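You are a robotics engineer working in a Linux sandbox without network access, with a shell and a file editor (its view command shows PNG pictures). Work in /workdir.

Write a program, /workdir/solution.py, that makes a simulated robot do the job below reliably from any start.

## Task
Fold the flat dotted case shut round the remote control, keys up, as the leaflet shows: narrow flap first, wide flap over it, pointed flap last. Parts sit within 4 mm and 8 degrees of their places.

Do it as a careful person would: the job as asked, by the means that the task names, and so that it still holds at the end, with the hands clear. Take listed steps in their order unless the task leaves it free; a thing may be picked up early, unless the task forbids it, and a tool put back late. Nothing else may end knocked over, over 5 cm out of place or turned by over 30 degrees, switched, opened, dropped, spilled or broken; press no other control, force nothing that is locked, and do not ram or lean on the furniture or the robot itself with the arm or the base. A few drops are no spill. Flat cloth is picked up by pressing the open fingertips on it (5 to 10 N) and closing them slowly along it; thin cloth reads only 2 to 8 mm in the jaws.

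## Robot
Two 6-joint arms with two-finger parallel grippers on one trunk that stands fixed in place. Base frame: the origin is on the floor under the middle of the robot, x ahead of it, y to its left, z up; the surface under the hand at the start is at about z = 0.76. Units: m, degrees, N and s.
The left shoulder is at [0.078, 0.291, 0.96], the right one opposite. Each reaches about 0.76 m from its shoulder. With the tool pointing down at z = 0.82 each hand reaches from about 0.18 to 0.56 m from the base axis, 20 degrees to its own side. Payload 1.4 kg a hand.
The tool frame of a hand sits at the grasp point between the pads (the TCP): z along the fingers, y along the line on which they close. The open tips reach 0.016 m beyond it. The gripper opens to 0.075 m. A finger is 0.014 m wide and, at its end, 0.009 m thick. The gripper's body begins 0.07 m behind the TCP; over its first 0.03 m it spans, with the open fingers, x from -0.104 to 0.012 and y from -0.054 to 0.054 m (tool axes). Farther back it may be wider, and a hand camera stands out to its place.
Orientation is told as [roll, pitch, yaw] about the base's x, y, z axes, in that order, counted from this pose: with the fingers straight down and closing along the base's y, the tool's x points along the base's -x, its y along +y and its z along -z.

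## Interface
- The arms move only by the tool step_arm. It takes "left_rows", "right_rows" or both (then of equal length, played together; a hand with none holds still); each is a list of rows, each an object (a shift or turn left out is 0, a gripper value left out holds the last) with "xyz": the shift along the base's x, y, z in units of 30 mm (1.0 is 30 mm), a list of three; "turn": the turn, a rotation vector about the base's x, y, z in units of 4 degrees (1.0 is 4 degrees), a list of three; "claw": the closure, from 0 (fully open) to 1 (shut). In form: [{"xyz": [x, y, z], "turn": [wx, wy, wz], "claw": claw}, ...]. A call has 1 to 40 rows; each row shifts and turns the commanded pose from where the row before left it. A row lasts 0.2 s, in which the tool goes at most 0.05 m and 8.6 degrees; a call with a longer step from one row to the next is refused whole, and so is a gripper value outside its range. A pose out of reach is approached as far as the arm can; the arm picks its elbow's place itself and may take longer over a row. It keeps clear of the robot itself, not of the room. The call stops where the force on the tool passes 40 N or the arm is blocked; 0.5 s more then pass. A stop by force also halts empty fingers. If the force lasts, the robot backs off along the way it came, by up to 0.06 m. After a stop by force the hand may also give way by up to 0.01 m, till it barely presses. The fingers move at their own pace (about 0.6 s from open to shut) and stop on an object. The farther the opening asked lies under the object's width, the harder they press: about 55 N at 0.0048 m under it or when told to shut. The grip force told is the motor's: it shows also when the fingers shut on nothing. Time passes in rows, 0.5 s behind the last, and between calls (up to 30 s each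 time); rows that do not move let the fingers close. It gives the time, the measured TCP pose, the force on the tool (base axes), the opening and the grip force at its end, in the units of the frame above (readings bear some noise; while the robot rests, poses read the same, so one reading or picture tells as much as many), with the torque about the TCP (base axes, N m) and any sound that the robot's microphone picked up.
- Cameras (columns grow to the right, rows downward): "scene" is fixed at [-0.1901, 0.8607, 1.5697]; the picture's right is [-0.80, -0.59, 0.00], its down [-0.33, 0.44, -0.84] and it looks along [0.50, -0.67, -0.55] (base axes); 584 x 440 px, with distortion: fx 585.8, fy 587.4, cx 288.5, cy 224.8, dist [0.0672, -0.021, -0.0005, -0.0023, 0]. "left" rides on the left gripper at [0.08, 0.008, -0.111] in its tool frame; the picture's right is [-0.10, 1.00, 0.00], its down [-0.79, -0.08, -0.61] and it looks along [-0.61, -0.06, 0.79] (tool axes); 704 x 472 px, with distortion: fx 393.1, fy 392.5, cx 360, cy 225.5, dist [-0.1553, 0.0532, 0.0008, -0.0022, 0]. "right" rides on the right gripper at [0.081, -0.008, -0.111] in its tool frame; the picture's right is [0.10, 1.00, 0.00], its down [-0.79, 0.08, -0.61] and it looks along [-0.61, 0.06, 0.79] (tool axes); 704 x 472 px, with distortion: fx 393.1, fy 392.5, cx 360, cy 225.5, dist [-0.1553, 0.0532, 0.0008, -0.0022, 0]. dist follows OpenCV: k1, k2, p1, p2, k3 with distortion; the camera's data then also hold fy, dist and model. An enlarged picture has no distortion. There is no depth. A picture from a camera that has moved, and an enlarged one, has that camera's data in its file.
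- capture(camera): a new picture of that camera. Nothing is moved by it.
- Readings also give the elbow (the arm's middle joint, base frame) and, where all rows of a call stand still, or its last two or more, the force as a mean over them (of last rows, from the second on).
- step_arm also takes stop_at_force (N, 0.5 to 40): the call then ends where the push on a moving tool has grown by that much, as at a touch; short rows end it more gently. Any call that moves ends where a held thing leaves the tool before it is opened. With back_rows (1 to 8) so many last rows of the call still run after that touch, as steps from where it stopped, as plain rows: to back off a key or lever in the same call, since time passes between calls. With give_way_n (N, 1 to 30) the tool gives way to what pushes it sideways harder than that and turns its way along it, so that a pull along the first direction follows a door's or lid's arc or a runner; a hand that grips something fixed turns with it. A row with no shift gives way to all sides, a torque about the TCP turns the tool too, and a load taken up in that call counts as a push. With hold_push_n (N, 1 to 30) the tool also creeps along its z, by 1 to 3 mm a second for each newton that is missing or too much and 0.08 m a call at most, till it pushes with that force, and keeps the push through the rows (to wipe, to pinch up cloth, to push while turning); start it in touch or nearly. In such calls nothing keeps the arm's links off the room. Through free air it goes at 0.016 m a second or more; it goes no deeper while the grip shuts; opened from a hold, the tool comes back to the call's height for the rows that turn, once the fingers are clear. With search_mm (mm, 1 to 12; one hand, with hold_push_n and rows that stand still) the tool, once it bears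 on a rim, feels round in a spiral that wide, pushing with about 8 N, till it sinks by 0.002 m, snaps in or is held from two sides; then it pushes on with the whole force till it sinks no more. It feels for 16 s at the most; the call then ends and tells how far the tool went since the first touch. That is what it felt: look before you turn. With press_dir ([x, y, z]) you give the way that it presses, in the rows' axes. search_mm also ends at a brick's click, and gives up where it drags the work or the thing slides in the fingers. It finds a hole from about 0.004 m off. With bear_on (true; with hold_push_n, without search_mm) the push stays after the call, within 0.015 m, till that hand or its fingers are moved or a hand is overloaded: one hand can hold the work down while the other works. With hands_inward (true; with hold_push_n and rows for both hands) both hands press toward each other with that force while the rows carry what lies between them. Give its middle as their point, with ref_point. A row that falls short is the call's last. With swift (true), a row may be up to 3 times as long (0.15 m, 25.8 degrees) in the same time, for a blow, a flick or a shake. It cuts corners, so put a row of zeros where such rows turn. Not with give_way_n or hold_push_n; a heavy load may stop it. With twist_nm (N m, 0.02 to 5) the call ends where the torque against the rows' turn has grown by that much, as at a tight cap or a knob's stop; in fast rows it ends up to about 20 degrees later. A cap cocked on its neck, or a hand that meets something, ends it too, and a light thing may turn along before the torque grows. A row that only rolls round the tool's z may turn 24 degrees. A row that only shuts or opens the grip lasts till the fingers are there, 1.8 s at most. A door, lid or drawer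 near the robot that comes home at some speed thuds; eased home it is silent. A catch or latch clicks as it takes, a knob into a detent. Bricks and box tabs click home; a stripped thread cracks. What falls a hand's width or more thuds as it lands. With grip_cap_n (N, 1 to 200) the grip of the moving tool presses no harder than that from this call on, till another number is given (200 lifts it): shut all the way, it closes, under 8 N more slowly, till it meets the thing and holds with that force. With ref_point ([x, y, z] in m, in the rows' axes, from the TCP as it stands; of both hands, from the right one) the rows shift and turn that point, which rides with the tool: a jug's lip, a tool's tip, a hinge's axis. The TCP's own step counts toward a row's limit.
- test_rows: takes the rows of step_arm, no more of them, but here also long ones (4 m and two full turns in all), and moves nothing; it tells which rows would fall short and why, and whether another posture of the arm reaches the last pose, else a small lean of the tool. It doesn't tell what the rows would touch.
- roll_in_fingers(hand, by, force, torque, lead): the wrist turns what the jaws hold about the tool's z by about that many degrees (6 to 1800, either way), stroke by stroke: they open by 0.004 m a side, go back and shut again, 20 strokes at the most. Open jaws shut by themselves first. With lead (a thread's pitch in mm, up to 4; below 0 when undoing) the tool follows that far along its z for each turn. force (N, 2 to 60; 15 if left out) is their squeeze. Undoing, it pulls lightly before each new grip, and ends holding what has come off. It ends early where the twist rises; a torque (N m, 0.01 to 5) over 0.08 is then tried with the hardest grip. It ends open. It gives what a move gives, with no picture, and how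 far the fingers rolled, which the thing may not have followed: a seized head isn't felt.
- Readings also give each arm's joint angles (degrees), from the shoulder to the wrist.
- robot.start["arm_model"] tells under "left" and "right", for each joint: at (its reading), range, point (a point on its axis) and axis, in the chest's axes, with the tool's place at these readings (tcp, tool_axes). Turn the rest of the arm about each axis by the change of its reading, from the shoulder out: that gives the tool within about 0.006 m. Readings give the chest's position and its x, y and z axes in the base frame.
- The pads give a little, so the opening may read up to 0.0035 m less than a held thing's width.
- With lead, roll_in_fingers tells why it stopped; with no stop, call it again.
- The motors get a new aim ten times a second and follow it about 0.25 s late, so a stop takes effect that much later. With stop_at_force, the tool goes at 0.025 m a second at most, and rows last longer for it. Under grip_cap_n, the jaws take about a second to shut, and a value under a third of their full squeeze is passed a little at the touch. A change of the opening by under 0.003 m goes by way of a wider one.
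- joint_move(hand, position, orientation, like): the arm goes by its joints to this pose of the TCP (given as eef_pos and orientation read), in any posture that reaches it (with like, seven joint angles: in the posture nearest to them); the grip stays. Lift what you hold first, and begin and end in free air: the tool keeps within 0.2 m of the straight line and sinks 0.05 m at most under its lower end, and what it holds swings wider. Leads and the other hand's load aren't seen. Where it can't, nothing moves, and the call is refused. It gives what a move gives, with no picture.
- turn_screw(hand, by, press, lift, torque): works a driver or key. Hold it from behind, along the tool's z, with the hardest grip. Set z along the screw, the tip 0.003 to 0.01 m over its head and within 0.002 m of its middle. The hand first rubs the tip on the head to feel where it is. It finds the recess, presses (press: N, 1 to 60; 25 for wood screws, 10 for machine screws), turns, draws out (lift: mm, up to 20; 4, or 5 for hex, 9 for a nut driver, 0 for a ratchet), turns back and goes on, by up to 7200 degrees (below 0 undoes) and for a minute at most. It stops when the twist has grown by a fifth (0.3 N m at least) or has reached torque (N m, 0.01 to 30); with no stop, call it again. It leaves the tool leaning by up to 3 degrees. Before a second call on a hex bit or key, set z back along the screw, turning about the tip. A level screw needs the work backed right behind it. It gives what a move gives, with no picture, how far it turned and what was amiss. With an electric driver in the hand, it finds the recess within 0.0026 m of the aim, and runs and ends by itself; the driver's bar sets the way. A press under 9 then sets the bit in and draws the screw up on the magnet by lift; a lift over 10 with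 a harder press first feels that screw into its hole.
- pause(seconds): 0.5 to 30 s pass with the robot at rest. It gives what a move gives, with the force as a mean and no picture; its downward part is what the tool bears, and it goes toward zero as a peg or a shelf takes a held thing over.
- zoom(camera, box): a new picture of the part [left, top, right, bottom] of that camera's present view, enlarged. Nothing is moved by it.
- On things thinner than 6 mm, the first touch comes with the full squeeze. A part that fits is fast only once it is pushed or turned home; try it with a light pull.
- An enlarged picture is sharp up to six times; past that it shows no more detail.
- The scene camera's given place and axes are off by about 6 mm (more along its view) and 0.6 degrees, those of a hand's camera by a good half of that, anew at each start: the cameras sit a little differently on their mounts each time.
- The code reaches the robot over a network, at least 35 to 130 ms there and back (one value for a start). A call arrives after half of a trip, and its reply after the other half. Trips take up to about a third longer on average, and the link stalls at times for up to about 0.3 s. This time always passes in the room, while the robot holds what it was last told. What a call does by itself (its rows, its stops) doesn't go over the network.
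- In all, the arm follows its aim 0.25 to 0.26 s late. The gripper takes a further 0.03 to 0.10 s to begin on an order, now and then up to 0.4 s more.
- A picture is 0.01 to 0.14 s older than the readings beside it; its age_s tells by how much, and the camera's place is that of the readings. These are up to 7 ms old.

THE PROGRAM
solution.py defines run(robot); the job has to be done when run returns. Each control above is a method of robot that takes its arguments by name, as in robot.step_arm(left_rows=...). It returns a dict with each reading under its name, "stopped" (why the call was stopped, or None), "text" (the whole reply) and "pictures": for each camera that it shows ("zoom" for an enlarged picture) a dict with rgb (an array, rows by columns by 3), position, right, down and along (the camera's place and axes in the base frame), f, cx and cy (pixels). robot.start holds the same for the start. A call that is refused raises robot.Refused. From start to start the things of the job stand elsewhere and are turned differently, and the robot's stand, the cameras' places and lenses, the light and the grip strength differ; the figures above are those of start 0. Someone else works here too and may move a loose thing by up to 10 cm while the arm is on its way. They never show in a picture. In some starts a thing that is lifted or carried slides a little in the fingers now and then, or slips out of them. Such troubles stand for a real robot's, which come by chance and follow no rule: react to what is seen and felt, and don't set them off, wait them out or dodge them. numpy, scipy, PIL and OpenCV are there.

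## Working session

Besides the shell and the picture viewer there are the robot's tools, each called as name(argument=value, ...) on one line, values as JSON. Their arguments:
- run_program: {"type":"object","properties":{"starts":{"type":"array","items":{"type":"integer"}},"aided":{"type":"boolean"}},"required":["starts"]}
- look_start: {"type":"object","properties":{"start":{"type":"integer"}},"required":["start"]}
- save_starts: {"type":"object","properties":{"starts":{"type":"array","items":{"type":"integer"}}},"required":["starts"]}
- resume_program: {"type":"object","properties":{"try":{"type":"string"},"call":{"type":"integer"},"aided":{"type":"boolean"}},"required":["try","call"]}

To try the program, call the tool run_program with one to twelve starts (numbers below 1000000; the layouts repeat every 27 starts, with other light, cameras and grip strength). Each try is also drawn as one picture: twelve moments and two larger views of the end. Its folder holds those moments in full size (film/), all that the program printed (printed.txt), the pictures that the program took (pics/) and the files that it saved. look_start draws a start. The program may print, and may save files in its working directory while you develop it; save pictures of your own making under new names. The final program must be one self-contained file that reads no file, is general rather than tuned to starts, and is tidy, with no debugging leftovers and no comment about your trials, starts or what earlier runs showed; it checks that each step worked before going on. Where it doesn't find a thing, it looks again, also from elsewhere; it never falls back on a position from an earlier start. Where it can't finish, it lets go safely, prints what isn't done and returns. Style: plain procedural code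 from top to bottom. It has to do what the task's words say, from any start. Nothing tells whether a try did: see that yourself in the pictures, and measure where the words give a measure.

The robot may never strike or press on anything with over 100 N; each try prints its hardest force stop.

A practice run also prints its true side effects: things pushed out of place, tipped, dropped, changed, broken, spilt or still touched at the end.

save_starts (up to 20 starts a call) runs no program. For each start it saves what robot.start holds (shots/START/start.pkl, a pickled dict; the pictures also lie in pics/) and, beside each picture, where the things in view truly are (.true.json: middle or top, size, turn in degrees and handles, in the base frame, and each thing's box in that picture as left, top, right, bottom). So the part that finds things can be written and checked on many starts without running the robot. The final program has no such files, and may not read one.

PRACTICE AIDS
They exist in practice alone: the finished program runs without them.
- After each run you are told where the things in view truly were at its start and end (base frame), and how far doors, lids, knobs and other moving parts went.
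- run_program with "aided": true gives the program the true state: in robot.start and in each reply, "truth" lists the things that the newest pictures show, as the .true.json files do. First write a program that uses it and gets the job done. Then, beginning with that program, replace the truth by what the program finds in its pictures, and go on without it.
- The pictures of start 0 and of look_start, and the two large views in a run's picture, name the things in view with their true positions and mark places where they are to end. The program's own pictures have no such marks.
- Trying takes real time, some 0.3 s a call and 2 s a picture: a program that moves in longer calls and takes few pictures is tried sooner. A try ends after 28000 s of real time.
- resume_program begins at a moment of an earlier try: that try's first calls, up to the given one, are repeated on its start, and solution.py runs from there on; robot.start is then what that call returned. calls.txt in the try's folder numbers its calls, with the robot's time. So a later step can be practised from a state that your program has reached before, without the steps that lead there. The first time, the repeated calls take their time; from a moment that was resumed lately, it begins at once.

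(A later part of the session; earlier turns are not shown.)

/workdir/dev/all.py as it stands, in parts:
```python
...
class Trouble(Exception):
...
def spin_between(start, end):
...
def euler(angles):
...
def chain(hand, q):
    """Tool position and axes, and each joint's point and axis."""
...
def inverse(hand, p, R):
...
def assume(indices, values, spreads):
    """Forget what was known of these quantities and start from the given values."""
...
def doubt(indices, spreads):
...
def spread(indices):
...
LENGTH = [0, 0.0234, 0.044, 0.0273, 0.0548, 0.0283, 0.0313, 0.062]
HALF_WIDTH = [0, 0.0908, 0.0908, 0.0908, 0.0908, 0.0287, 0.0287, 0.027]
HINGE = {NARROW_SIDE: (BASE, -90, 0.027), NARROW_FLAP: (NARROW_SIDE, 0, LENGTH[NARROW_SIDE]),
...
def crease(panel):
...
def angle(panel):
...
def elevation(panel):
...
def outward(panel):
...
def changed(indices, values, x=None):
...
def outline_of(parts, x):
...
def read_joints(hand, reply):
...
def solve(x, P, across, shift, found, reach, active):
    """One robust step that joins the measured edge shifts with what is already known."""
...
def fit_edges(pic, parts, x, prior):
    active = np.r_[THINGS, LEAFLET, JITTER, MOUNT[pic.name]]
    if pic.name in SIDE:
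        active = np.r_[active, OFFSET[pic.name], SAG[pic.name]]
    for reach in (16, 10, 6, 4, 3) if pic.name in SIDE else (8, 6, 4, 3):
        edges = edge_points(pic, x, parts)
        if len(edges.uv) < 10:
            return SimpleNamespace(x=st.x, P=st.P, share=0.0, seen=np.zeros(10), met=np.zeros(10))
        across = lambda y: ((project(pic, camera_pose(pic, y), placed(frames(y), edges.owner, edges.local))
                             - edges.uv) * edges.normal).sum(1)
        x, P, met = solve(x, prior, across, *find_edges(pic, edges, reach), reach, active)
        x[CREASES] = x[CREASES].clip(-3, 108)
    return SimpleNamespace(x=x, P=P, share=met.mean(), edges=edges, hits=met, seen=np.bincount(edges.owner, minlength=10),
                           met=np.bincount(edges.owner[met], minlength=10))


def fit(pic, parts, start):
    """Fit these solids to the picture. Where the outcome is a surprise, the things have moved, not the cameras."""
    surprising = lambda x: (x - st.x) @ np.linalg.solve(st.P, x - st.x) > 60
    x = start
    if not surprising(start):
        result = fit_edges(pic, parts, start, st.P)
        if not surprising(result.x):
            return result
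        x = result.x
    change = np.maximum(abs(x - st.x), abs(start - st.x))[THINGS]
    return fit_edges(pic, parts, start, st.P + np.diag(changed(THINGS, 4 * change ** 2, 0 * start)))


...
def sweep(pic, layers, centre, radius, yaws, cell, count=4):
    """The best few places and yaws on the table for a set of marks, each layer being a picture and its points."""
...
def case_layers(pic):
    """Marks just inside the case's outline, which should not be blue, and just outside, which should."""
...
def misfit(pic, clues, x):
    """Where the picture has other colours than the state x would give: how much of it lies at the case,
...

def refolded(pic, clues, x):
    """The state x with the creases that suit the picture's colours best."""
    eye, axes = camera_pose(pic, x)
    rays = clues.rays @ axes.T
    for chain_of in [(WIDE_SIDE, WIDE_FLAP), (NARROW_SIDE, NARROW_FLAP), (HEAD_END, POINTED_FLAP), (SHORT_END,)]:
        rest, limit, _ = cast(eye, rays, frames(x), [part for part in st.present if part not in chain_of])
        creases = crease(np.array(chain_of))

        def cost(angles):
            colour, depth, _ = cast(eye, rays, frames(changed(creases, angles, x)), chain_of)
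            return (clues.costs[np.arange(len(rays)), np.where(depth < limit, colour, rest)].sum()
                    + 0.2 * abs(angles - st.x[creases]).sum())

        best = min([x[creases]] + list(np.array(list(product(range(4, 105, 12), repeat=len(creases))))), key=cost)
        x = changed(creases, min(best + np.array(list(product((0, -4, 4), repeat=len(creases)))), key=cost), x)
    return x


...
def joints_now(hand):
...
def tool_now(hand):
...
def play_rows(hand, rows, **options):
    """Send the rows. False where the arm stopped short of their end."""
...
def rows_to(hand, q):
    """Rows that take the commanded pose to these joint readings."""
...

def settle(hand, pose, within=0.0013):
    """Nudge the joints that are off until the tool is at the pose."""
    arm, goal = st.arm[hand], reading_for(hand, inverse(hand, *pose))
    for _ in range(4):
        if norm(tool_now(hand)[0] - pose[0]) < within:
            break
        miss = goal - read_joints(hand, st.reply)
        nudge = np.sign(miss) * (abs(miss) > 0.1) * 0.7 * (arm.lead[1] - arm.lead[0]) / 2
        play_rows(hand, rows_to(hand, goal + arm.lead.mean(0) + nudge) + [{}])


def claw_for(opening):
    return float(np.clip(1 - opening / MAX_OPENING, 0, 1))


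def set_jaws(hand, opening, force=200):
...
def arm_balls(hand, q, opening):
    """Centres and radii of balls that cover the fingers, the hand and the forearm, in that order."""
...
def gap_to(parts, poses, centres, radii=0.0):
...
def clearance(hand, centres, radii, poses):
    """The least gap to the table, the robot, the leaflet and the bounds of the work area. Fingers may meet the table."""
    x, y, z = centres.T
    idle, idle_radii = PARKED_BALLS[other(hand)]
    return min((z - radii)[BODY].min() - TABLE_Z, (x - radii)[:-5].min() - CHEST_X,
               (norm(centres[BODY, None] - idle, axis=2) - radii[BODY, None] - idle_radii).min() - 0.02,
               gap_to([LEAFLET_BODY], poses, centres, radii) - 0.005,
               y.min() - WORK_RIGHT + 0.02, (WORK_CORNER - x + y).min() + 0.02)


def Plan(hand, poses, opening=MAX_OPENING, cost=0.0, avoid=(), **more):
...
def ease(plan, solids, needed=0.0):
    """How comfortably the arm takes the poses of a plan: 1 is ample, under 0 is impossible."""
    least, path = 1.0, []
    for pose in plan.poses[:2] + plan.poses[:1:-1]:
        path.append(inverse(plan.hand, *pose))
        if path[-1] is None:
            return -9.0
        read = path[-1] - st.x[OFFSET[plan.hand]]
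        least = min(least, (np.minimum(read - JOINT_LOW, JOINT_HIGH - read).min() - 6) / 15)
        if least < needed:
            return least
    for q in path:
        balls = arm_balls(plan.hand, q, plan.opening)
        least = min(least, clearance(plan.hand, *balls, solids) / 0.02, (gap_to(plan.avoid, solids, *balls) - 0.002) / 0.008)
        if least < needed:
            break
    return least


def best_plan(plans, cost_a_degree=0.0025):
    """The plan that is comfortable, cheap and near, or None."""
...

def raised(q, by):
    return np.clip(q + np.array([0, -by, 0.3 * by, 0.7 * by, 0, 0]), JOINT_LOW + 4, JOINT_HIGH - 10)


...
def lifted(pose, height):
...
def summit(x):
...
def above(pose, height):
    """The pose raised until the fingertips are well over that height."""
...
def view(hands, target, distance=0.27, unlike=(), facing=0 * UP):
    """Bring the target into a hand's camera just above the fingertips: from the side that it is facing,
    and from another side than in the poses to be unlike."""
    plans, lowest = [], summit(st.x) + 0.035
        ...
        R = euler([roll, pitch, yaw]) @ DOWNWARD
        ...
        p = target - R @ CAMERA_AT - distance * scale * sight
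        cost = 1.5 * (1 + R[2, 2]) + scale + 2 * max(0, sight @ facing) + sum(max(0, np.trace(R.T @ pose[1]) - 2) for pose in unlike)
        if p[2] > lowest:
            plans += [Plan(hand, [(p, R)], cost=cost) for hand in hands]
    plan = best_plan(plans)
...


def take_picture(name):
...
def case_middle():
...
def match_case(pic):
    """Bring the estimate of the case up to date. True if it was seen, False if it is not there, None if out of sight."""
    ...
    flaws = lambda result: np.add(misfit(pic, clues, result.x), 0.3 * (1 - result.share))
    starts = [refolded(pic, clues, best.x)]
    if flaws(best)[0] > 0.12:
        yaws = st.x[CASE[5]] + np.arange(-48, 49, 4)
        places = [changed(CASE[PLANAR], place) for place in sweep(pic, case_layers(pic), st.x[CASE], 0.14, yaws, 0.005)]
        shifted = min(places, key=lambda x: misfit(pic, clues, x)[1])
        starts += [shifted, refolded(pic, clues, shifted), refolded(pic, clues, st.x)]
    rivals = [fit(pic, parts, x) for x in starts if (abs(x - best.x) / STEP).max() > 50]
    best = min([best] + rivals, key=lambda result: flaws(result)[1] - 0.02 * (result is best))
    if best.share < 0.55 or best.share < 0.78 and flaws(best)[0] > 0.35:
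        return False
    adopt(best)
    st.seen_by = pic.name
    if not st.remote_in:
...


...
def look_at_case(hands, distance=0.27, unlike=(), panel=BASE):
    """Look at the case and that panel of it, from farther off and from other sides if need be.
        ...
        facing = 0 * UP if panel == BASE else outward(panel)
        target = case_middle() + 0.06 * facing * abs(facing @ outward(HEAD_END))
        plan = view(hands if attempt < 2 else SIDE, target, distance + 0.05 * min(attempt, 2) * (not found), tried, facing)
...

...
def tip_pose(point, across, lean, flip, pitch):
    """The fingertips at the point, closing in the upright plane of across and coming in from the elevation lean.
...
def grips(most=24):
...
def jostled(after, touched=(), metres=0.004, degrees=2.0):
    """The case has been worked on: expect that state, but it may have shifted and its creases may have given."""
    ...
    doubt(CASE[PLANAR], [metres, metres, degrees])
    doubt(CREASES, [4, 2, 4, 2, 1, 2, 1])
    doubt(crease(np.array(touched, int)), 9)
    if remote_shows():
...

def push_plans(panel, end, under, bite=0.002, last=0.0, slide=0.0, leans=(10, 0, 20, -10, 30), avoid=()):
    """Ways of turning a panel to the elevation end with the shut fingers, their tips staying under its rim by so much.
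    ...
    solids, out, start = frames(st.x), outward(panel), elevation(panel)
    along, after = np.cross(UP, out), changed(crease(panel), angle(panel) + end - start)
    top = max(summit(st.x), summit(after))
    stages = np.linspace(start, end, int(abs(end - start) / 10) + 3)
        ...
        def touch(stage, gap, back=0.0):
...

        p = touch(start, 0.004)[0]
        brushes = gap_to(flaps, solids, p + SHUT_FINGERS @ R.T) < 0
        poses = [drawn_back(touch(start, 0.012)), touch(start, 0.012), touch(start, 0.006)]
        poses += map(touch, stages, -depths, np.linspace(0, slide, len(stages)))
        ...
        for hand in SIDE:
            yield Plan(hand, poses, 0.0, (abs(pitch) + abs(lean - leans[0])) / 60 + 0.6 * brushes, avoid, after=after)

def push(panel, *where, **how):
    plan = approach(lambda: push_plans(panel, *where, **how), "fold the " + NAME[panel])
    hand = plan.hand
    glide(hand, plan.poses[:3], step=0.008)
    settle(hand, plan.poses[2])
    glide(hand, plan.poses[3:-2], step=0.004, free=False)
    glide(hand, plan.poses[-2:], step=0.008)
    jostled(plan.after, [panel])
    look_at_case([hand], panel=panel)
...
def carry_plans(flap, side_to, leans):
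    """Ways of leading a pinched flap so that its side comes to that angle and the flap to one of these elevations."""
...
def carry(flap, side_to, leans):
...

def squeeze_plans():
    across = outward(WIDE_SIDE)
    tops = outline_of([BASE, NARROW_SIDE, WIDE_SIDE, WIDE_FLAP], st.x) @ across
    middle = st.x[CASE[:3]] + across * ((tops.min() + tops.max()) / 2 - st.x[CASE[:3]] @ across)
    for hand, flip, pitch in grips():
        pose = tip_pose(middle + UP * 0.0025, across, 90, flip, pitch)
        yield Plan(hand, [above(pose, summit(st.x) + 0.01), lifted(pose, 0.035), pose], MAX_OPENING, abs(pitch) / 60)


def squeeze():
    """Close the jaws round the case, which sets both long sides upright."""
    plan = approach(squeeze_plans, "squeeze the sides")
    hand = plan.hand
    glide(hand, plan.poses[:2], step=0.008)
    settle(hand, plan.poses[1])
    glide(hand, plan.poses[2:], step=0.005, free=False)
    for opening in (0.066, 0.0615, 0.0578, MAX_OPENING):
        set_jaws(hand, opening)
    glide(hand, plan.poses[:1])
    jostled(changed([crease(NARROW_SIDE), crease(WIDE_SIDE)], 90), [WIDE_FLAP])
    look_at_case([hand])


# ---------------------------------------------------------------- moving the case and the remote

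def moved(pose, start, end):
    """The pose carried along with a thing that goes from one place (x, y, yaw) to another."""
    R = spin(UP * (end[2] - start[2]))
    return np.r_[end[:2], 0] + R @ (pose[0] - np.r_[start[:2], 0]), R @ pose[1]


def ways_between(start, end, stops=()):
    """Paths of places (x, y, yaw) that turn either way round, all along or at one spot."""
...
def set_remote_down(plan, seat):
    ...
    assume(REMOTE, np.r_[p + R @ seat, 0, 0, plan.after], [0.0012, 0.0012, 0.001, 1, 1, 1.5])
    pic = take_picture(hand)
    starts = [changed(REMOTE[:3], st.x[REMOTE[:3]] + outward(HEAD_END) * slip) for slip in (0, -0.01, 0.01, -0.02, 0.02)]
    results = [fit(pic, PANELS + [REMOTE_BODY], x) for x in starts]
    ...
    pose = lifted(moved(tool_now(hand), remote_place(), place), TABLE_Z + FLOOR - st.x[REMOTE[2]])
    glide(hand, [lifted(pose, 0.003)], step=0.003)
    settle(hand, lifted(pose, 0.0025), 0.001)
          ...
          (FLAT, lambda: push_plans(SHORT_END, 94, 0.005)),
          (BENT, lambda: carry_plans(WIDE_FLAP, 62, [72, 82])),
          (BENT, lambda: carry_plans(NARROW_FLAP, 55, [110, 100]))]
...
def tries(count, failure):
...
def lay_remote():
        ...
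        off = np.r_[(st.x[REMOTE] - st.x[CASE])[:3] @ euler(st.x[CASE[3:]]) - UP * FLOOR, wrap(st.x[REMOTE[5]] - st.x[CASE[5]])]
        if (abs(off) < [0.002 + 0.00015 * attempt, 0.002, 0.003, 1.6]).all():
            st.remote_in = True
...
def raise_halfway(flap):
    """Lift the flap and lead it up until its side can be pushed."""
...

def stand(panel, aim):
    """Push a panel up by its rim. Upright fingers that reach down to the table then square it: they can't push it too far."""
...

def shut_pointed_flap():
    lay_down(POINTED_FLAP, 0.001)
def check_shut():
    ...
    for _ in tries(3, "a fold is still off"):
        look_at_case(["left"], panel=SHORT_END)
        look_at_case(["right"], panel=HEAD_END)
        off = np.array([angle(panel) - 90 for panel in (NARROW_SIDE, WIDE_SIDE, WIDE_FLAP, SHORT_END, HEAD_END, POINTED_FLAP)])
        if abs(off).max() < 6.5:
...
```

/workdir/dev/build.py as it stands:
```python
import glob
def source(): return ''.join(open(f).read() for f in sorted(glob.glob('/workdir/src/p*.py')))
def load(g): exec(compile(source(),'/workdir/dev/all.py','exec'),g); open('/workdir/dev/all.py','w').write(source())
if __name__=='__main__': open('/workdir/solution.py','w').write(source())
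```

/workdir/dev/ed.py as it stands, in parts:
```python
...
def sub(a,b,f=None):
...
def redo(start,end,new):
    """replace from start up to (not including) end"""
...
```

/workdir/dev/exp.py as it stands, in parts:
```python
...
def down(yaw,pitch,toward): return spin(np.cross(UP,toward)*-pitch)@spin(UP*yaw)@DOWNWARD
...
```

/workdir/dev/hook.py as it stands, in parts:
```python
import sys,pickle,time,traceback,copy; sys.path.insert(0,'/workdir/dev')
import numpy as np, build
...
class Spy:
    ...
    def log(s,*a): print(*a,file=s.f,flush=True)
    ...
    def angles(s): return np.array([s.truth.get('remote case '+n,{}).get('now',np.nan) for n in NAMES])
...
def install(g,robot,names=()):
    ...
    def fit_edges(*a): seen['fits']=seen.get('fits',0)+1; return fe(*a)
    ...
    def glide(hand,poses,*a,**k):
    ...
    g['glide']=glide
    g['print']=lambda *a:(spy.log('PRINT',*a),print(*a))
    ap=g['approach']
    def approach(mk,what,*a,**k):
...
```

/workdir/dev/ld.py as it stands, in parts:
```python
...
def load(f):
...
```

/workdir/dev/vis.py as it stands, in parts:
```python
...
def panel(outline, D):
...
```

```bash
cd /workdir && cat > /tmp/e.py <<'EOF'
import sys; sys.path.insert(0,'/workdir/dev')
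from ed import *
redo('def settle(','def claw_for(','''def nudge(hand, pose):
    """A small step of the fingertips to the pose that also makes up for what they are off by. The shoulder
    sticks most, so it is left at rest where the wrist is bent enough to stand in for it."""
    arm, q = st.arm[hand], joints_now(hand)
    p, R, points, axes = chain(hand, q)
    tip = p + R[:, 2] * TIP
    effect = np.vstack([np.radians(np.cross(axes, tip - points)).T, axes.T * 0.0006])
    effect[:, 1] *= abs(q[3] + 14) < 25
    wish = np.r_[pose[0] + pose[1][:, 2] * TIP - tip, spin_between(R, pose[1]) * 0.0006]
    turn = 0.9 * np.linalg.solve(effect.T @ effect + 1e-7 * np.eye(6), effect.T @ wish)
    command = read_command(hand) + turn
    command[1] = read_joints(hand, st.reply)[1] + turn[1] + np.interp(turn[1], (-0.15, 0.15), arm.lead[:, 1])
    arm.way = np.where(abs(turn) > 0.05, turn > 0, arm.way)
    play_rows(hand, rows_to(hand, command) + [{}])


def read_command(hand):
    q = inverse(hand, *st.arm[hand].command)
    return read_joints(hand, st.reply) if q is None else q


def settle(hand, pose, within=0.0013):
    for _ in range(5):
        if norm(tool_now(hand)[0] - pose[0]) > within:
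            nudge(hand, pose)


''')
sub('''    """The least gap to the table, the robot, the leaflet and the bounds of the work area. Fingers may meet the table."""''',
'''    """The least gap to the table, the other arm, the leaflet and the bounds of the work area.
    The fingers may meet the table."""''')
sub('''    return min((z - radii)[BODY].min() - TABLE_Z, (x - radii)[:-5].min() - CHEST_X,
''','''    return min((z - radii)[BODY].min() - TABLE_Z,
''')
sub('''        balls = arm_balls(plan.hand, q, plan.opening)
        least = min(least, clearance(plan.hand, *balls, solids) / 0.02, (gap_to(plan.avoid, solids, *balls) - 0.002) / 0.008)
''','''        centres, radii = arm_balls(plan.hand, q, plan.opening)
        least = min(least, clearance(plan.hand, centres, radii, solids) / 0.02,
                    ((centres[:, 0] - radii)[:-5].min() - CHEST_X) / 0.02,
                    (gap_to(plan.avoid, solids, centres, radii) - 0.002) / 0.008)
''')
sub('''def raised(q, by):
''','''def raised(q, by):
    by = np.clip(q[1] + 10, 0, by)
''')
# views
sub('''    """Bring the target into a hand's camera just above the fingertips: from the side that it is facing,
    and from another side than in the poses to be unlike."""''','''    """Bring the target into a hand's camera just above the fingertips: along the crease of a panel that faces that way,
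    and from another side than in the poses to be unlike."""''')
sub('''        cost = 1.5 * (1 + R[2, 2]) + scale + 2 * max(0, sight @ facing) + sum(max(0, np.trace(R.T @ pose[1]) - 2) for pose in unlike)
''','''        cost = (1.5 * (1 + R[2, 2]) + scale + 1.5 * abs(sight @ facing + 0.15) + max(0, sight @ facing)
                + sum(max(0, np.trace(R.T @ pose[1]) - 2) for pose in unlike))
''')
sub("target = case_middle() + 0.06 * facing * abs(facing @ outward(HEAD_END))","target = case_middle() + 0.04 * facing * abs(facing @ outward(HEAD_END))")
# matching
sub('''def refolded(pic, clues, x):''','''def slid(pic, clues, x):
    """The state x with the case at the place nearby that suits the picture's colours best."""
    for step in (0.012, 0.006, 0.003):
        near = [changed(CASE[:2], x[CASE[:2]] + way, x) for way in product((0, -step, step), repeat=2)]
        x = min(near, key=lambda y: misfit(pic, clues, y)[1])
    return x


def refolded(pic, clues, x):''')
sub('''def fit(pic, parts, start):
    """Fit these solids to the picture. Where the outcome is a surprise, the things have moved, not the cameras."""
    surprising = lambda x: (x - st.x) @ np.linalg.solve(st.P, x - st.x) > 60
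    x = start
    if not surprising(start):
        result = fit_edges(pic, parts, start, st.P)
        if not surprising(result.x):
''','''def surprise(x):
    """How far the state x is from the estimate: 1 or more is not to be put down to chance."""
    return (x - st.x) @ np.linalg.solve(st.P, x - st.x) / 60


def fit(pic, parts, start):
    """Fit these solids to the picture. Where the outcome is a surprise, the things have moved, not the cameras."""
    x = start
    if surprise(start) < 1:
        result = fit_edges(pic, parts, start, st.P)
        if surprise(result.x) < 1:
''')
sub("x[CREASES] = x[CREASES].clip(-3, 108)","x[CREASES] = x[CREASES].clip(-3, MOST_FOLDED)")
sub("HALF_WIDTH = [0,","MOST_FOLDED = [108, 106, 108, 106, 92, 92, 100]\nHALF_WIDTH = [0,")
redo("    starts = [refolded(pic, clues, best.x)]","    if best.share < 0.55 or",'''    starts = [refolded(pic, clues, best.x)]
    starts += [changed(k, max(0, best.x[k] - 15), best.x) for k in CREASES if spread(k) > 6]
    if best.share < 0.85:
        starts.append(slid(pic, clues, st.x))
    if flaws(best)[0] > 0.12:
        yaws = st.x[CASE[5]] + np.arange(-48, 49, 4)
        places = [changed(CASE[PLANAR], place) for place in sweep(pic, case_layers(pic), st.x[CASE], 0.14, yaws, 0.005)]
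        shifted = slid(pic, clues, min(places, key=lambda x: misfit(pic, clues, x)[1]))
        starts += [shifted, refolded(pic, clues, shifted), refolded(pic, clues, st.x)]
    rivals = [fit(pic, parts, x) for x in starts if (abs(x - best.x) / STEP).max() > 50]
    best = min([best] + rivals, key=lambda result: flaws(result)[1] + 0.025 * min(1, surprise(result.x)))
''')
sub('''    doubt(CREASES, [4, 2, 4, 2, 1, 2, 1])
''','''    doubt(CREASES, np.where(st.x[CREASES] < 75, [4, 2, 4, 2, 1, 2, 1], 1))
''')
# pushing
sub('''    along, after = np.cross(UP, out), changed(crease(panel), angle(panel) + end - start)
''','''    along, after = np.cross(UP, out), changed(crease(panel), min(angle(panel) + end - start, 88))
''')
sub('''        p = touch(start, 0.004)[0]
        brushes = gap_to(flaps, solids, p + SHUT_FINGERS @ R.T) < 0
''','''        fingers = touch(start, 0.003)[0] + SHUT_FINGERS @ R.T
        brush = sum(reach_through(solids[flap], LENGTH[flap], fingers) for flap in flaps)
''')
sub("(abs(pitch) + abs(lean - leans[0])) / 60 + 0.6 * brushes, avoid","(abs(pitch) + abs(lean - leans[0])) / 60 + 200 * brush, avoid")
sub('''def push_plans(''','''def reach_through(pose, length, points):
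    """How far the points reach through the outer face of a panel."""
    out, _, inward = ((points - pose[1]) @ pose[0]).T
    return ((inward + SKIN) * (out > 0) * (out < length)).max(initial=0)


def push_plans(''')
redo('''    hand = plan.hand
    glide(hand, plan.poses[:3], step=0.008)
    settle(hand, plan.poses[2])
    glide(hand, plan.poses[3:-2], step=0.004, free=False)
''','''    jostled(plan.after, [panel])''','''    hand, stages = plan.hand, plan.poses[3:-2]
    glide(hand, plan.poses[:2], step=0.008)
    settle(hand, plan.poses[2], 0.0018)
    if HINGE[panel][0] != BASE and len(stages) > 4:
        glide(hand, stages[:-2], step=0.004, free=False)
        stages = stages[-2:]
    for pose in stages + plan.poses[-3:-1]:
        nudge(hand, pose)
    glide(hand, plan.poses[-1:], step=0.008)
''')
redo('def squeeze_plans():','# ---------------------------------------------------------------- moving the case','''def squeeze_plans():
    """Ways of straddling the case with the open jaws. The hand has to be upright while the wide flap is."""
    across, top = outward(WIDE_SIDE), summit(st.x)
    edges = (outline_of([BASE, NARROW_SIDE, WIDE_SIDE, WIDE_FLAP], st.x) - st.x[CASE[:3]]) @ across
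    middle = st.x[CASE[:3]] + across * (edges.min() + edges.max()) / 2 + UP * (0.003 if top < 0.83 else 0.005)
    for (hand, flip, pitch), along in product(grips(24 * (top < 0.83)), (0, -0.025, 0.025, -0.05, 0.05)):
        pose = tip_pose(middle + outward(HEAD_END) * along, across, 90, flip, pitch)
        if np.ptp(edges) < 0.069:
            yield Plan(hand, [above(pose, top), lifted(pose, 0.03), pose], MAX_OPENING, abs(pitch) / 60 + 6 * abs(along))


def squeeze():
    """Close the jaws round the case, which sets both long sides upright."""
    plan = approach(squeeze_plans, "squeeze the sides")
    hand = plan.hand
    glide(hand, plan.poses[:2], step=0.008)
    settle(hand, plan.poses[1])
    for height in (0.025, 0.02):
        nudge(hand, lifted(plan.poses[2], height))
    glide(hand, plan.poses[2:], step=0.005, free=False)
    for opening in (0.066, 0.0615, 0.0578, MAX_OPENING):
        set_jaws(hand, opening)
    glide(hand, plan.poses[:1], step=0.008)
    jostled(st.x)
    if elevation(WIDE_FLAP) > 165:
        assume(crease(np.array([WIDE_SIDE, WIDE_FLAP])), [90, elevation(WIDE_FLAP) - 90], [1.5, 4])
    for side in (NARROW_SIDE, WIDE_SIDE):
        assume(crease(side), max(angle(side), 90), 2)
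    look_at_case([hand])


''')
sub('''    pic = take_picture(hand)
    starts = [changed(REMOTE[:3]''','''    doubt(crease(np.array([NARROW_SIDE, WIDE_SIDE])), 8)
    pic = take_picture(hand)
    starts = [changed(REMOTE[:3]''')
sub("glide(hand, [lifted(pose, 0.003)], step=0.003)","glide(hand, [lifted(pose, 0.005)], step=0.003)")
sub("(BENT, lambda: carry_plans(WIDE_FLAP, 62, [72, 82])),","(BENT, lambda: carry_plans(WIDE_FLAP, 80, [88, 96])),")
sub("if (abs(off) < [0.002 + 0.00015 * attempt, 0.002, 0.003, 1.6]).all():","if norm(off[:2]) < 0.0024 + 0.00015 * attempt and abs(off[2]) < 0.003 and abs(off[3]) < 1.6:")
redo('def stand(panel, aim):','def shut_pointed_flap','''def stand(panel, aim, enough):
    for attempt in tries(6, "the %s does not stand" % NAME[panel]):
        if angle(panel) >= enough:
            return
        push(panel, aim + attempt, 0.005, bite=(0.001 + 0.001 * attempt) * (angle(panel) < 40), leans=(15, 25, 5, 35))


def lay_down(flap, last, avoid=()):
    side = HINGE[flap][0]
    for attempt in tries(5, "the %s does not lie flat" % NAME[flap]):
        stand(side, 85, 78)
        if min(angle(flap) + 92, elevation(flap) + 3) > 176 or elevation(flap) > 178:
            return
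        push(flap, min(angle(side), 90) + 90, 0.02 if flap == POINTED_FLAP else 0.012, last=last + 0.0005 * attempt,
             slide=0.007 + 0.003 * (angle(flap) < 40), leans=(0, 10, 20, -10, 30), avoid=avoid)


def open_wide_flap():
    """Raise the wide side by its flap, which stays upright so that the narrow flap can go under it."""
    for _ in tries(7, "the wide side does not rise with its flap open"):
        side = np.clip(angle(WIDE_SIDE), 80, 88)
        if elevation(WIDE_FLAP) < 58:
            push(WIDE_FLAP, 72, 0.012)
        elif angle(WIDE_SIDE) < 55 or angle(WIDE_FLAP) > 26 or not 78 < elevation(WIDE_FLAP) < 118:
            carry(WIDE_FLAP, side, [side + 8, side + 16])
        else:
            return


def stand_sides():
    """Stand both long sides up, the narrow flap leaning in."""
    raise_halfway(NARROW_FLAP)
    open_wide_flap()
    stand(WIDE_SIDE, 85, 78)
    raise_halfway(NARROW_FLAP)
    stand(NARROW_SIDE, 83, 77)
    if min(angle(NARROW_SIDE), angle(WIDE_SIDE)) < 87 and best_plan(squeeze_plans()):
        squeeze()


def shut_narrow_flap():
    """Press the flap down. If its side leans in then, draw the flap back with the fingertips on it."""
    if elevation(NARROW_FLAP) < 165:
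        open_wide_flap()
    lay_down(NARROW_FLAP, 0.0, [WIDE_FLAP])
    for _ in range(3):
        if angle(NARROW_SIDE) > 95:
            push(NARROW_FLAP, 185, 0.024, bite=0.003, last=0.003, avoid=[WIDE_FLAP],
                 slide=2 * LENGTH[NARROW_SIDE] * np.radians(angle(NARROW_SIDE) - 89))


def shut_wide_flap():
    lay_down(WIDE_FLAP, 0.001)
    squeeze()
    lay_down(WIDE_FLAP, 0.001)


def look_again(hands, panel):
    doubt(crease(panel), 7)
    look_at_case(hands, panel=panel)


def stand_ends():
    stand(SHORT_END, 93, 85)
    raise_halfway(POINTED_FLAP)
    stand(HEAD_END, 93, 85)
    look_again(SIDE, SHORT_END)
    stand(SHORT_END, 93, 85)


''')
sub('''        look_at_case(["left"], panel=SHORT_END)
        look_at_case(["right"], panel=HEAD_END)
''','''        look_again(["left"], SHORT_END)
        look_again(["right"], HEAD_END)
''')
# the expected angle: never past upright for a side or an end
sub("changed(crease(panel), min(angle(panel) + end - start, 88))","changed(crease(panel), min(angle(panel) + end - start, 88 if HINGE[panel][0] == BASE else 100))")
EOF
python3 /tmp/e.py && python3 - <<'EOF'
s=open('/workdir/dev/hook.py').read()
s=s.replace("    g['print']=","""    nd=g['nudge']
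    def nudge(hand,pose):
        nd(hand,pose); p,R=g['tool_now'](hand)
        spy.log('     ~',(p+R[:,2]*0.016-pose[0]-pose[1][:,2]*0.016)@g['euler'](g['st'].x[3:6])*1000,f"{np.linalg.norm(g['spin_between'](R,pose[1])):.1f}")
    g['nudge']=nudge
    g['print']=""")
open('/workdir/dev/hook.py','w').write(s)
EOF
python3 - <<'EOF'
exec(open('/workdir/dev/ld.py').read())
import time
for a in ('033_start19/p131','033_start21/p186','033_start21/p189','033_start19/p260'):
    pic=load(f'/workdir/runs/{a}.pkl'); st.x[CREASES]=st.x[CREASES].clip(0,[108,106,108,106,88,92,100]); x0=st.x.copy(); t=time.time(); r=match_case(pic); print(a,r,st.x[CREASES].round(),pic.angles.round(),(st.x-x0)[:3]@euler(x0[3:6])*1000,round(time.time()-t,1))
pic=load('/workdir/runs/033_start16/p%03d.pkl'%max(int(f[-7:-4]) for f in glob.glob('/workdir/runs/033_start16/p*.pkl')))
st.x[CREASES]=[82,60,83,15,14,9,13]
p=best_plan(squeeze_plans()); print(p.hand,p.cost,p.ease)
st.x[CREASES]=[50,60,70,15,14,9,13]
for p in sorted(push_plans(WIDE_SIDE,85,0.005,bite=0,leans=(15,25,5,35)),key=lambda p:p.cost)[:12:2]: print(round(p.cost,2),outward(WIDE_SIDE)@p.poses[3][1])
EOF
```

```text
033_start19/p131 True [ 69.  62. 102.  27.  14.   8.  13.] [ 71.  59. 103.  27.  14.   8.  13.] [-2.   2.1  0. ] 4.7
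033_start21/p186 True [90. 91. 89. 88. 84.  9. 12.] [90. 93. 92. 89. 64.  6. 13.] [ 2.4 -1.8 -0. ] 2.7
033_start21/p189 True [90. 91. 89. 88. 88.  7. 13.] [90. 93. 92. 89. 64.  6. 13.] [16.4 -2.2 -0. ] 8.9
033_start19/p260 True [83. 93. 86. 92. 88. 90. 90.] [91. 93. 90. 90. 90. 91. 89.] [ 0.5  0.7 -0. ] 3.6
right 0.21242605798140246 1.0
0.0 [-1.  -0.  -0.3]
0.0 [ 0.  -1.  -0.3]
0.0 [-0.   1.  -0.3]
0.17 [-0.9 -0.  -0.4]
0.17 [-1.  -0.  -0.1]
0.17 [ 0.  -0.9 -0.4]
```

run_program(starts=[11,14,16,18,19,21], aided=true)

```text
start 11: the program ran to its end; ended at 836 s after 364 calls; force stops 0; side effects: none; picture: runs/036_start11/film.png
truly, at the start (base frame, m): red dotted remote case middle [0.333, 0.114, 0.762], turned 124.0 degrees; remote control middle [0.494, -0.176, 0.769], turned -137.0 degrees; remote case wide flap middle [0.268, 0.071, 0.78], turned to 13.9 degrees (shut 90.0, open 0.0); remote case wide side middle [0.299, 0.092, 0.765], turned to 12.7 degrees (shut 90.0, open 0.0); remote case narrow flap middle [0.391, 0.153, 0.777], turned to 13.9 degrees (shut 90.0, open 0.0); remote case narrow side middle [0.365, 0.136, 0.764], turned to 13.1 degrees (shut 90.0, open 0.0); remote case head end middle [0.273, 0.204, 0.765], turned to 13.5 degrees (shut 90.0, open 0.0); remote case pointed flap middle [0.252, 0.235, 0.78], turned to 14.0 degrees (shut 90.0, open 0.0); yellow striped lining middle [0.379, -0.494, 0.78]; pressing board middle [0.375, -0.49, 0.768], turned -90.0 degrees; remote case short end middle [0.392, 0.026, 0.765], turned to 14.0 degrees (shut 90.0, open 0.0); leaflet middle [0.582, 0.2, 0.893], turned -85.0 degrees; bed latch middle [0.553, -0.679, 0.83], turned to 0.0 degrees (shut 0.0, open 90.0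); presser foot middle [0.661, -0.44, 0.896], slid to 0.0022 (shut 0.0, open 0.011); sewing machine middle [0.663, -0.597, 0.913], turned to -0.0 degrees (shut 0.0, open 48.0); red dotted remote cover middle [0.659, -0.399, 0.831]
truly, at the end (base frame, m): remote case wide flap middle [0.374, 0.101, 0.789], turned to 89.1 degrees (shut 90.0, open 0.0); remote case wide side middle [0.349, 0.113, 0.775], turned to 91.4 degrees (shut 90.0, open 0.0); remote case pointed flap middle [0.401, 0.163, 0.793], turned to 89.4 degrees (shut 90.0, open 0.0); remote case short end middle [0.334, 0.017, 0.776], turned to 90.6 degrees (shut 90.0, open 0.0); remote case head end middle [0.412, 0.186, 0.777], turned to 91.2 degrees (shut 90.0, open 0.0); leaflet middle [0.582, 0.2, 0.893], turned -85.0 degrees
truly, parts that move: remote case wide flap turns from 90 (shut) to 0 (open) degrees: 13.9 at the start, 4.7 to 89.1 on the way, 89.1 at the end; remote case wide side turns from 90 (shut) to 0 (open) degrees: 12.7 at the start, -0 to 93.3 on the way, 91.4 at the end; remote case narrow flap turns from 90 (shut) to 0 (open) degrees: 13.9 at the start, 13.3 to 92.6 on the way, 91.6 at the end; remote case narrow side turns from 90 (shut) to 0 (open) degrees: 13.1 at the start, 2.7 to 92.2 on the way, 92.2 at the end; remote case head end turns from 90 (shut) to 0 (open) degrees: 13.5 at the start, 0.9 to 91.2 on the way, 91.2 at the end; remote case pointed flap turns from 90 (shut) to 0 (open) degrees: 14 at the start, 12.5 to 89.5 on the way, 89.4 at the end; remote case short end turns from 90 (shut) to 0 (open) degrees: 14 at the start, 10.5 to 91.2 on the way, 90.6 at the end; bed latch turns from 0 (shut) to 90 (open) degrees: 0 at the start, 0 to 0 on the way, 0 at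 the end
The case is shut.

start 14: the program ran to its end; ended at 744 s after 329 calls; force stops 0; side effects: none; picture: runs/036_start14/film.png
truly, at the start (base frame, m): red dotted remote case middle [0.429, 0.155, 0.762], turned 99.0 degrees; remote control middle [0.634, -0.141, 0.769], turned 137.0 degrees; remote case wide flap middle [0.352, 0.143, 0.78], turned to 13.9 degrees (shut 90.0, open 0.0); remote case wide side middle [0.389, 0.149, 0.765], turned to 12.7 degrees (shut 90.0, open 0.0); remote case pointed flap middle [0.406, 0.299, 0.78], turned to 14.0 degrees (shut 90.0, open 0.0); yellow striped lining middle [0.479, -0.494, 0.78]; remote case head end middle [0.412, 0.262, 0.765], turned to 13.5 degrees (shut 90.0, open 0.0); pressing board middle [0.475, -0.49, 0.768], turned -90.0 degrees; remote case narrow side middle [0.467, 0.161, 0.764], turned to 13.1 degrees (shut 90.0, open 0.0); remote case narrow flap middle [0.498, 0.166, 0.777], turned to 13.9 degrees (shut 90.0, open 0.0); remote case short end middle [0.446, 0.05, 0.765], turned to 14.0 degrees (shut 90.0, open 0.0); leaflet middle [0.636, 0.198, 0.893], turned -87.0 degrees
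truly, at the end (base frame, m): remote case wide side middle [0.369, 0.079, 0.775], turned to 91.6 degrees (shut 90.0, open 0.0); remote case wide flap middle [0.393, 0.064, 0.789], turned to 89.0 degrees (shut 90.0, open 0.0); remote case pointed flap middle [0.426, 0.123, 0.793], turned to 89.7 degrees (shut 90.0, open 0.0); remote case head end middle [0.439, 0.145, 0.777], turned to 91.0 degrees (shut 90.0, open 0.0); remote case short end middle [0.344, -0.015, 0.776], turned to 90.6 degrees (shut 90.0, open 0.0); leaflet middle [0.636, 0.198, 0.893], turned -87.0 degrees
truly, parts that move: remote case wide flap turns from 90 (shut) to 0 (open) degrees: 13.9 at the start, 5.8 to 89.1 on the way, 89 at the end; remote case wide side turns from 90 (shut) to 0 (open) degrees: 12.7 at the start, 0 to 100 on the way, 91.6 at the end; remote case pointed flap turns from 90 (shut) to 0 (open) degrees: 14 at the start, 12.8 to 89.7 on the way, 89.7 at the end; remote case head end turns from 90 (shut) to 0 (open) degrees: 13.5 at the start, 10.9 to 91.2 on the way, 91 at the end; remote case narrow side turns from 90 (shut) to 0 (open) degrees: 13.1 at the start, 12.3 to 96.9 on the way, 96.9 at the end; remote case narrow flap turns from 90 (shut) to 0 (open) degrees: 13.9 at the start, 13.7 to 89.8 on the way, 86.7 at the end; remote case short end turns from 90 (shut) to 0 (open) degrees: 14 at the start, 13.7 to 91.2 on the way, 90.6 at the end; needle bar slides from -1 (shut) to 28 (open) mm: 0 at the start, 0 to 0 on the way, 0 at the end
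The case is shut.

start 16: the program ran to its end; ended at 761 s after 354 calls; force stops 0; side effects: none; picture: runs/036_start16/film.png
truly, at the start (base frame, m): red dotted remote case middle [0.377, 0.055, 0.762], turned -10.0 degrees; remote control middle [0.645, -0.074, 0.769], turned 67.0 degrees; remote case narrow flap middle [0.365, -0.014, 0.777], turned to 13.9 degrees (shut 90.0, open 0.0); remote case short end middle [0.272, 0.073, 0.765], turned to 14.0 degrees (shut 90.0, open 0.0); remote case narrow side middle [0.37, 0.017, 0.764], turned to 13.1 degrees (shut 90.0, open 0.0); remote case wide flap middle [0.391, 0.132, 0.78], turned to 13.9 degrees (shut 90.0, open 0.0); remote case wide side middle [0.384, 0.094, 0.765], turned to 12.7 degrees (shut 90.0, open 0.0); remote case head end middle [0.483, 0.036, 0.765], turned to 13.5 degrees (shut 90.0, open 0.0); remote case pointed flap middle [0.52, 0.029, 0.78], turned to 14.0 degrees (shut 90.0, open 0.0); yellow striped lining middle [0.43, -0.444, 0.78]; pressing board middle [0.425, -0.44, 0.768], turned -90.0 degrees; leaflet middle [0.626, 0.275, 0.893], turned -93.0 degrees
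truly, at the end (base frame, m): remote case wide side middle [0.353, -0.013, 0.775], turned to 90.9 degrees (shut 90.0, open 0.0); remote case wide flap middle [0.375, -0.029, 0.789], turned to 89.6 degrees (shut 90.0, open 0.0); remote case pointed flap middle [0.416, 0.025, 0.793], turned to 90.1 degrees (shut 90.0, open 0.0); remote case head end middle [0.431, 0.045, 0.777], turned to 90.5 degrees (shut 90.0, open 0.0); remote case short end middle [0.318, -0.103, 0.776], turned to 90.6 degrees (shut 90.0, open 0.0); leaflet middle [0.626, 0.275, 0.893], turned -93.0 degrees
truly, parts that move: remote case narrow flap turns from 90 (shut) to 0 (open) degrees: 13.9 at the start, 13.7 to 88.8 on the way, 88.2 at the end; remote case short end turns from 90 (shut) to 0 (open) degrees: 14 at the start, 12.3 to 91.2 on the way, 90.6 at the end; remote case narrow side turns from 90 (shut) to 0 (open) degrees: 13.1 at the start, 8.3 to 95.4 on the way, 95.4 at the end; remote case wide flap turns from 90 (shut) to 0 (open) degrees: 13.9 at the start, 12.6 to 89.7 on the way, 89.6 at the end; remote case wide side turns from 90 (shut) to 0 (open) degrees: 12.7 at the start, -0.1 to 95.4 on the way, 90.9 at the end; remote case head end turns from 90 (shut) to 0 (open) degrees: 13.5 at the start, 11.2 to 91.2 on the way, 90.5 at the end; remote case pointed flap turns from 90 (shut) to 0 (open) degrees: 14 at the start, 13.9 to 90.1 on the way, 90.1 at the end; needle bar slides from -1 (shut) to 28 (open) mm: 0 at the start, 0 to 0 on the way, 0 at the end
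The case is shut.

start 18: the program ran to its end; ended at 953 s after 389 calls; force stops 0; side effects: none; picture: runs/036_start18/film.png
truly, at the start (base frame, m): red dotted remote case middle [0.453, 0.07, 0.762], turned -70.0 degrees; remote control middle [0.563, -0.105, 0.769], turned -93.0 degrees; remote case narrow flap middle [0.388, 0.046, 0.778], turned to 14.0 degrees (shut 90.0, open 0.0); remote case short end middle [0.416, 0.17, 0.765], turned to 14.0 degrees (shut 90.0, open 0.0); remote case narrow side middle [0.417, 0.057, 0.765], turned to 13.8 degrees (shut 90.0, open 0.0); remote case wide side middle [0.491, 0.084, 0.765], turned to 13.7 degrees (shut 90.0, open 0.0); remote case pointed flap middle [0.503, -0.066, 0.781], turned to 14.0 degrees (shut 90.0, open 0.0); remote case wide flap middle [0.526, 0.097, 0.781], turned to 14.0 degrees (shut 90.0, open 0.0); remote case head end middle [0.49, -0.032, 0.765], turned to 13.9 degrees (shut 90.0, open 0.0); leaflet middle [0.674, 0.233, 0.893], turned -91.0 degrees
truly, at the end (base frame, m): remote case pointed flap middle [0.349, 0.027, 0.793], turned to 89.4 degrees (shut 90.0, open 0.0); remote case wide side middle [0.419, 0.044, 0.775], turned to 91.1 degrees (shut 90.0, open 0.0); remote case wide flap middle [0.404, 0.067, 0.789], turned to 89.3 degrees (shut 90.0, open 0.0); remote case narrow flap middle [0.401, 0.07, 0.784], turned to 93.0 degrees (shut 90.0, open 0.0); remote case head end middle [0.328, 0.013, 0.777], turned to 91.2 degrees (shut 90.0, open 0.0); remote case narrow side middle [0.389, 0.088, 0.773], turned to 90.8 degrees (shut 90.0, open 0.0); remote case short end middle [0.48, 0.119, 0.776], turned to 90.5 degrees (shut 90.0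, open 0.0); leaflet middle [0.674, 0.233, 0.893], turned -91.0 degrees
truly, parts that move: remote case narrow flap turns from 90 (shut) to 0 (open) degrees: 14 at the start, 13.6 to 93.2 on the way, 93 at the end; remote case short end turns from 90 (shut) to 0 (open) degrees: 14 at the start, 12.9 to 91.2 on the way, 90.5 at the end; remote case narrow side turns from 90 (shut) to 0 (open) degrees: 13.8 at the start, 0 to 91.4 on the way, 90.8 at the end; remote case wide side turns from 90 (shut) to 0 (open) degrees: 13.7 at the start, -1.1 to 91.7 on the way, 91.1 at the end; remote case pointed flap turns from 90 (shut) to 0 (open) degrees: 14 at the start, 11.8 to 89.4 on the way, 89.4 at the end; remote case wide flap turns from 90 (shut) to 0 (open) degrees: 14 at the start, 8.9 to 97.5 on the way, 89.3 at the end; remote case head end turns from 90 (shut) to 0 (open) degrees: 13.9 at the start, -1.1 to 91.2 on the way, 91.2 at the end; needle bar slides from -1 (shut) to 28 (open) mm: 0 at the start, 0 to 0 on the way, 0 at the end
The case is shut.

start 19: the program ran to its end; ended at 794 s after 348 calls; force stops 0; side effects: none; picture: runs/036_start19/film.png
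truly, at the start (base frame, m): red dotted remote case middle [0.456, 0.033, 0.762], turned -161.0 degrees; remote control middle [0.438, -0.217, 0.769], turned -59.0 degrees; needle bar middle [0.323, -0.521, 0.955], slid to 0.0 (shut -0.001, open 0.028); foot pressure screw middle [0.335, -0.532, 1.018], turned to 120.0 degrees (shut 0.0, open 240.0); red dotted remote cover middle [0.361, -0.501, 0.831]; remote case pointed flap middle [0.319, -0.015, 0.78], turned to 14.0 degrees (shut 90.0, open 0.0); remote case wide flap middle [0.482, -0.041, 0.78], turned to 13.9 degrees (shut 90.0, open 0.0); remote case head end middle [0.354, -0.003, 0.765], turned to 13.5 degrees (shut 90.0, open 0.0); remote case wide side middle [0.469, -0.005, 0.765], turned to 12.7 degrees (shut 90.0, open 0.0); yellow striped lining middle [0.096, -0.37, 0.78]; pressing board middle [0.095, -0.364, 0.768], turned -135.0 degrees; remote case narrow side middle [0.443, 0.069, 0.764], turned to 13.1 degrees (shut 90.0, open 0.0); finished green remote cover middle [0.715, -0.341, 0.765]; remote case narrow flap middle [0.433, 0.098, 0.777], turned to 13.9 degrees (shut 90.0, open 0.0); sewing machine middle [0.223, -0.644, 0.913], turned to -0.0 degrees (shut 0.0, open 48.0); remote case short end middle [0.557, 0.068, 0.765], turned to 14.0 degrees (shut 90.0, open 0.0)
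truly, at the end (base frame, m): red dotted remote case middle [0.449, 0.027, 0.762], turned -147.0 degrees; remote case pointed flap middle [0.392, -0.01, 0.793], turned to 89.7 degrees (shut 90.0, open 0.0); remote case head end middle [0.371, -0.024, 0.777], turned to 90.9 degrees (shut 90.0, open 0.0); remote case wide side middle [0.464, 0.004, 0.775], turned to 91.2 degrees (shut 90.0, open 0.0); remote case wide flap middle [0.449, 0.028, 0.789], turned to 89.2 degrees (shut 90.0, open 0.0); remote case narrow flap middle [0.447, 0.031, 0.784], turned to 93.9 degrees (shut 90.0, open 0.0); remote case narrow side middle [0.435, 0.049, 0.773], turned to 89.9 degrees (shut 90.0, open 0.0); remote case short end middle [0.527, 0.077, 0.776], turned to 90.6 degrees (shut 90.0, open 0.0); leaflet middle [0.76, -0.008, 0.893], turned -136.0 degrees; finished green remote cover middle [0.715, -0.341, 0.765]; red dotted remote cover middle [0.361, -0.501, 0.831]
truly, parts that move: needle bar slides from -1 (shut) to 28 (open) mm: 0 at the start, 0 to 0 on the way, 0 at the end; foot pressure screw turns from 0 (shut) to 240 (open) degrees: 120 at the start, 120 to 120 on the way, 120 at the end; remote case pointed flap turns from 90 (shut) to 0 (open) degrees: 14 at the start, 12.5 to 89.7 on the way, 89.7 at the end; remote case wide flap turns from 90 (shut) to 0 (open) degrees: 13.9 at the start, -3 to 89.3 on the way, 89.2 at the end; remote case head end turns from 90 (shut) to 0 (open) degrees: 13.5 at the start, 6.2 to 91.2 on the way, 90.9 at the end; remote case wide side turns from 90 (shut) to 0 (open) degrees: 12.7 at the start, -0.1 to 101.5 on the way, 91.2 at the end; remote case narrow side turns from 90 (shut) to 0 (open) degrees: 13.1 at the start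, -0.1 to 98.4 on the way, 89.9 at the end; remote case narrow flap turns from 90 (shut) to 0 (open) degrees: 13.9 at the start, 13.1 to 103.7 on the way, 93.9 at the end
The case is shut.

start 21: the program ran to its end; ended at 961 s after 394 calls; force stops 0; side effects: none; picture: runs/036_start21/film.png
truly, at the start (base frame, m): red dotted remote case middle [0.512, -0.004, 0.762], turned -132.0 degrees; remote control middle [0.445, -0.23, 0.769], turned -164.0 degrees; remote case pointed flap middle [0.414, -0.112, 0.781], turned to 14.0 degrees (shut 90.0, open 0.0); remote case head end middle [0.439, -0.084, 0.765], turned to 13.9 degrees (shut 90.0, open 0.0); remote case narrow flap middle [0.46, 0.043, 0.778], turned to 14.0 degrees (shut 90.0, open 0.0); yellow striped lining middle [0.137, -0.399, 0.78]; pressing board middle [0.136, -0.393, 0.768], turned -135.0 degrees; remote case narrow side middle [0.483, 0.022, 0.765], turned to 13.8 degrees (shut 90.0, open 0.0); red dotted remote cover middle [0.396, -0.536, 0.831]; remote case wide flap middle [0.569, -0.056, 0.781], turned to 14.0 degrees (shut 90.0, open 0.0); presser foot middle [0.369, -0.567, 0.896], slid to 0.0022 (shut 0.0, open 0.011); remote case wide side middle [0.541, -0.031, 0.765], turned to 13.7 degrees (shut 90.0, open 0.0); remote case short end middle [0.583, 0.075, 0.765], turned to 14.0 degrees (shut 90.0, open 0.0)
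truly, at the end (base frame, m): remote case pointed flap middle [0.406, -0.028, 0.793], turned to 89.8 degrees (shut 90.0, open 0.0); remote case head end middle [0.391, -0.047, 0.777], turned to 90.7 degrees (shut 90.0, open 0.0); remote case narrow side middle [0.426, 0.042, 0.773], turned to 92.2 degrees (shut 90.0, open 0.0); remote case wide flap middle [0.446, 0.027, 0.789], turned to 88.4 degrees (shut 90.0, open 0.0); remote case narrow flap middle [0.444, 0.029, 0.784], turned to 91.5 degrees (shut 90.0, open 0.0); remote case short end middle [0.503, 0.1, 0.776], turned to 89.0 degrees (shut 90.0, open 0.0); leaflet middle [0.776, -0.042, 0.893], turned -135.0 degrees
truly, parts that move: remote case pointed flap turns from 90 (shut) to 0 (open) degrees: 14 at the start, 10.9 to 89.8 on the way, 89.8 at the end; remote case head end turns from 90 (shut) to 0 (open) degrees: 13.9 at the start, 0 to 91.3 on the way, 90.7 at the end; remote case narrow flap turns from 90 (shut) to 0 (open) degrees: 14 at the start, 13.4 to 94.7 on the way, 91.5 at the end; remote case narrow side turns from 90 (shut) to 0 (open) degrees: 13.8 at the start, -0.1 to 92.2 on the way, 92.2 at the end; remote case wide flap turns from 90 (shut) to 0 (open) degrees: 14 at the start, 5 to 88.5 on the way, 88.4 at the end; presser foot slides from 0 (shut) to 11 (open) mm: 2.2 at the start, 2.2 to 2.2 on the way, 2.2 at the end; remote case wide side turns from 90 (shut) to 0 (open) degrees: 13.7 at the start, -1.2 to 100.6 on the way, 92.1 at the end; remote case short end turns from 90 (shut) to 0 (open) degrees: 14 at the start, 13.5 to 89 on the way, 89 at the end
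Setback: the plan to fold the wide flap keeps changing
The case is shut.
```

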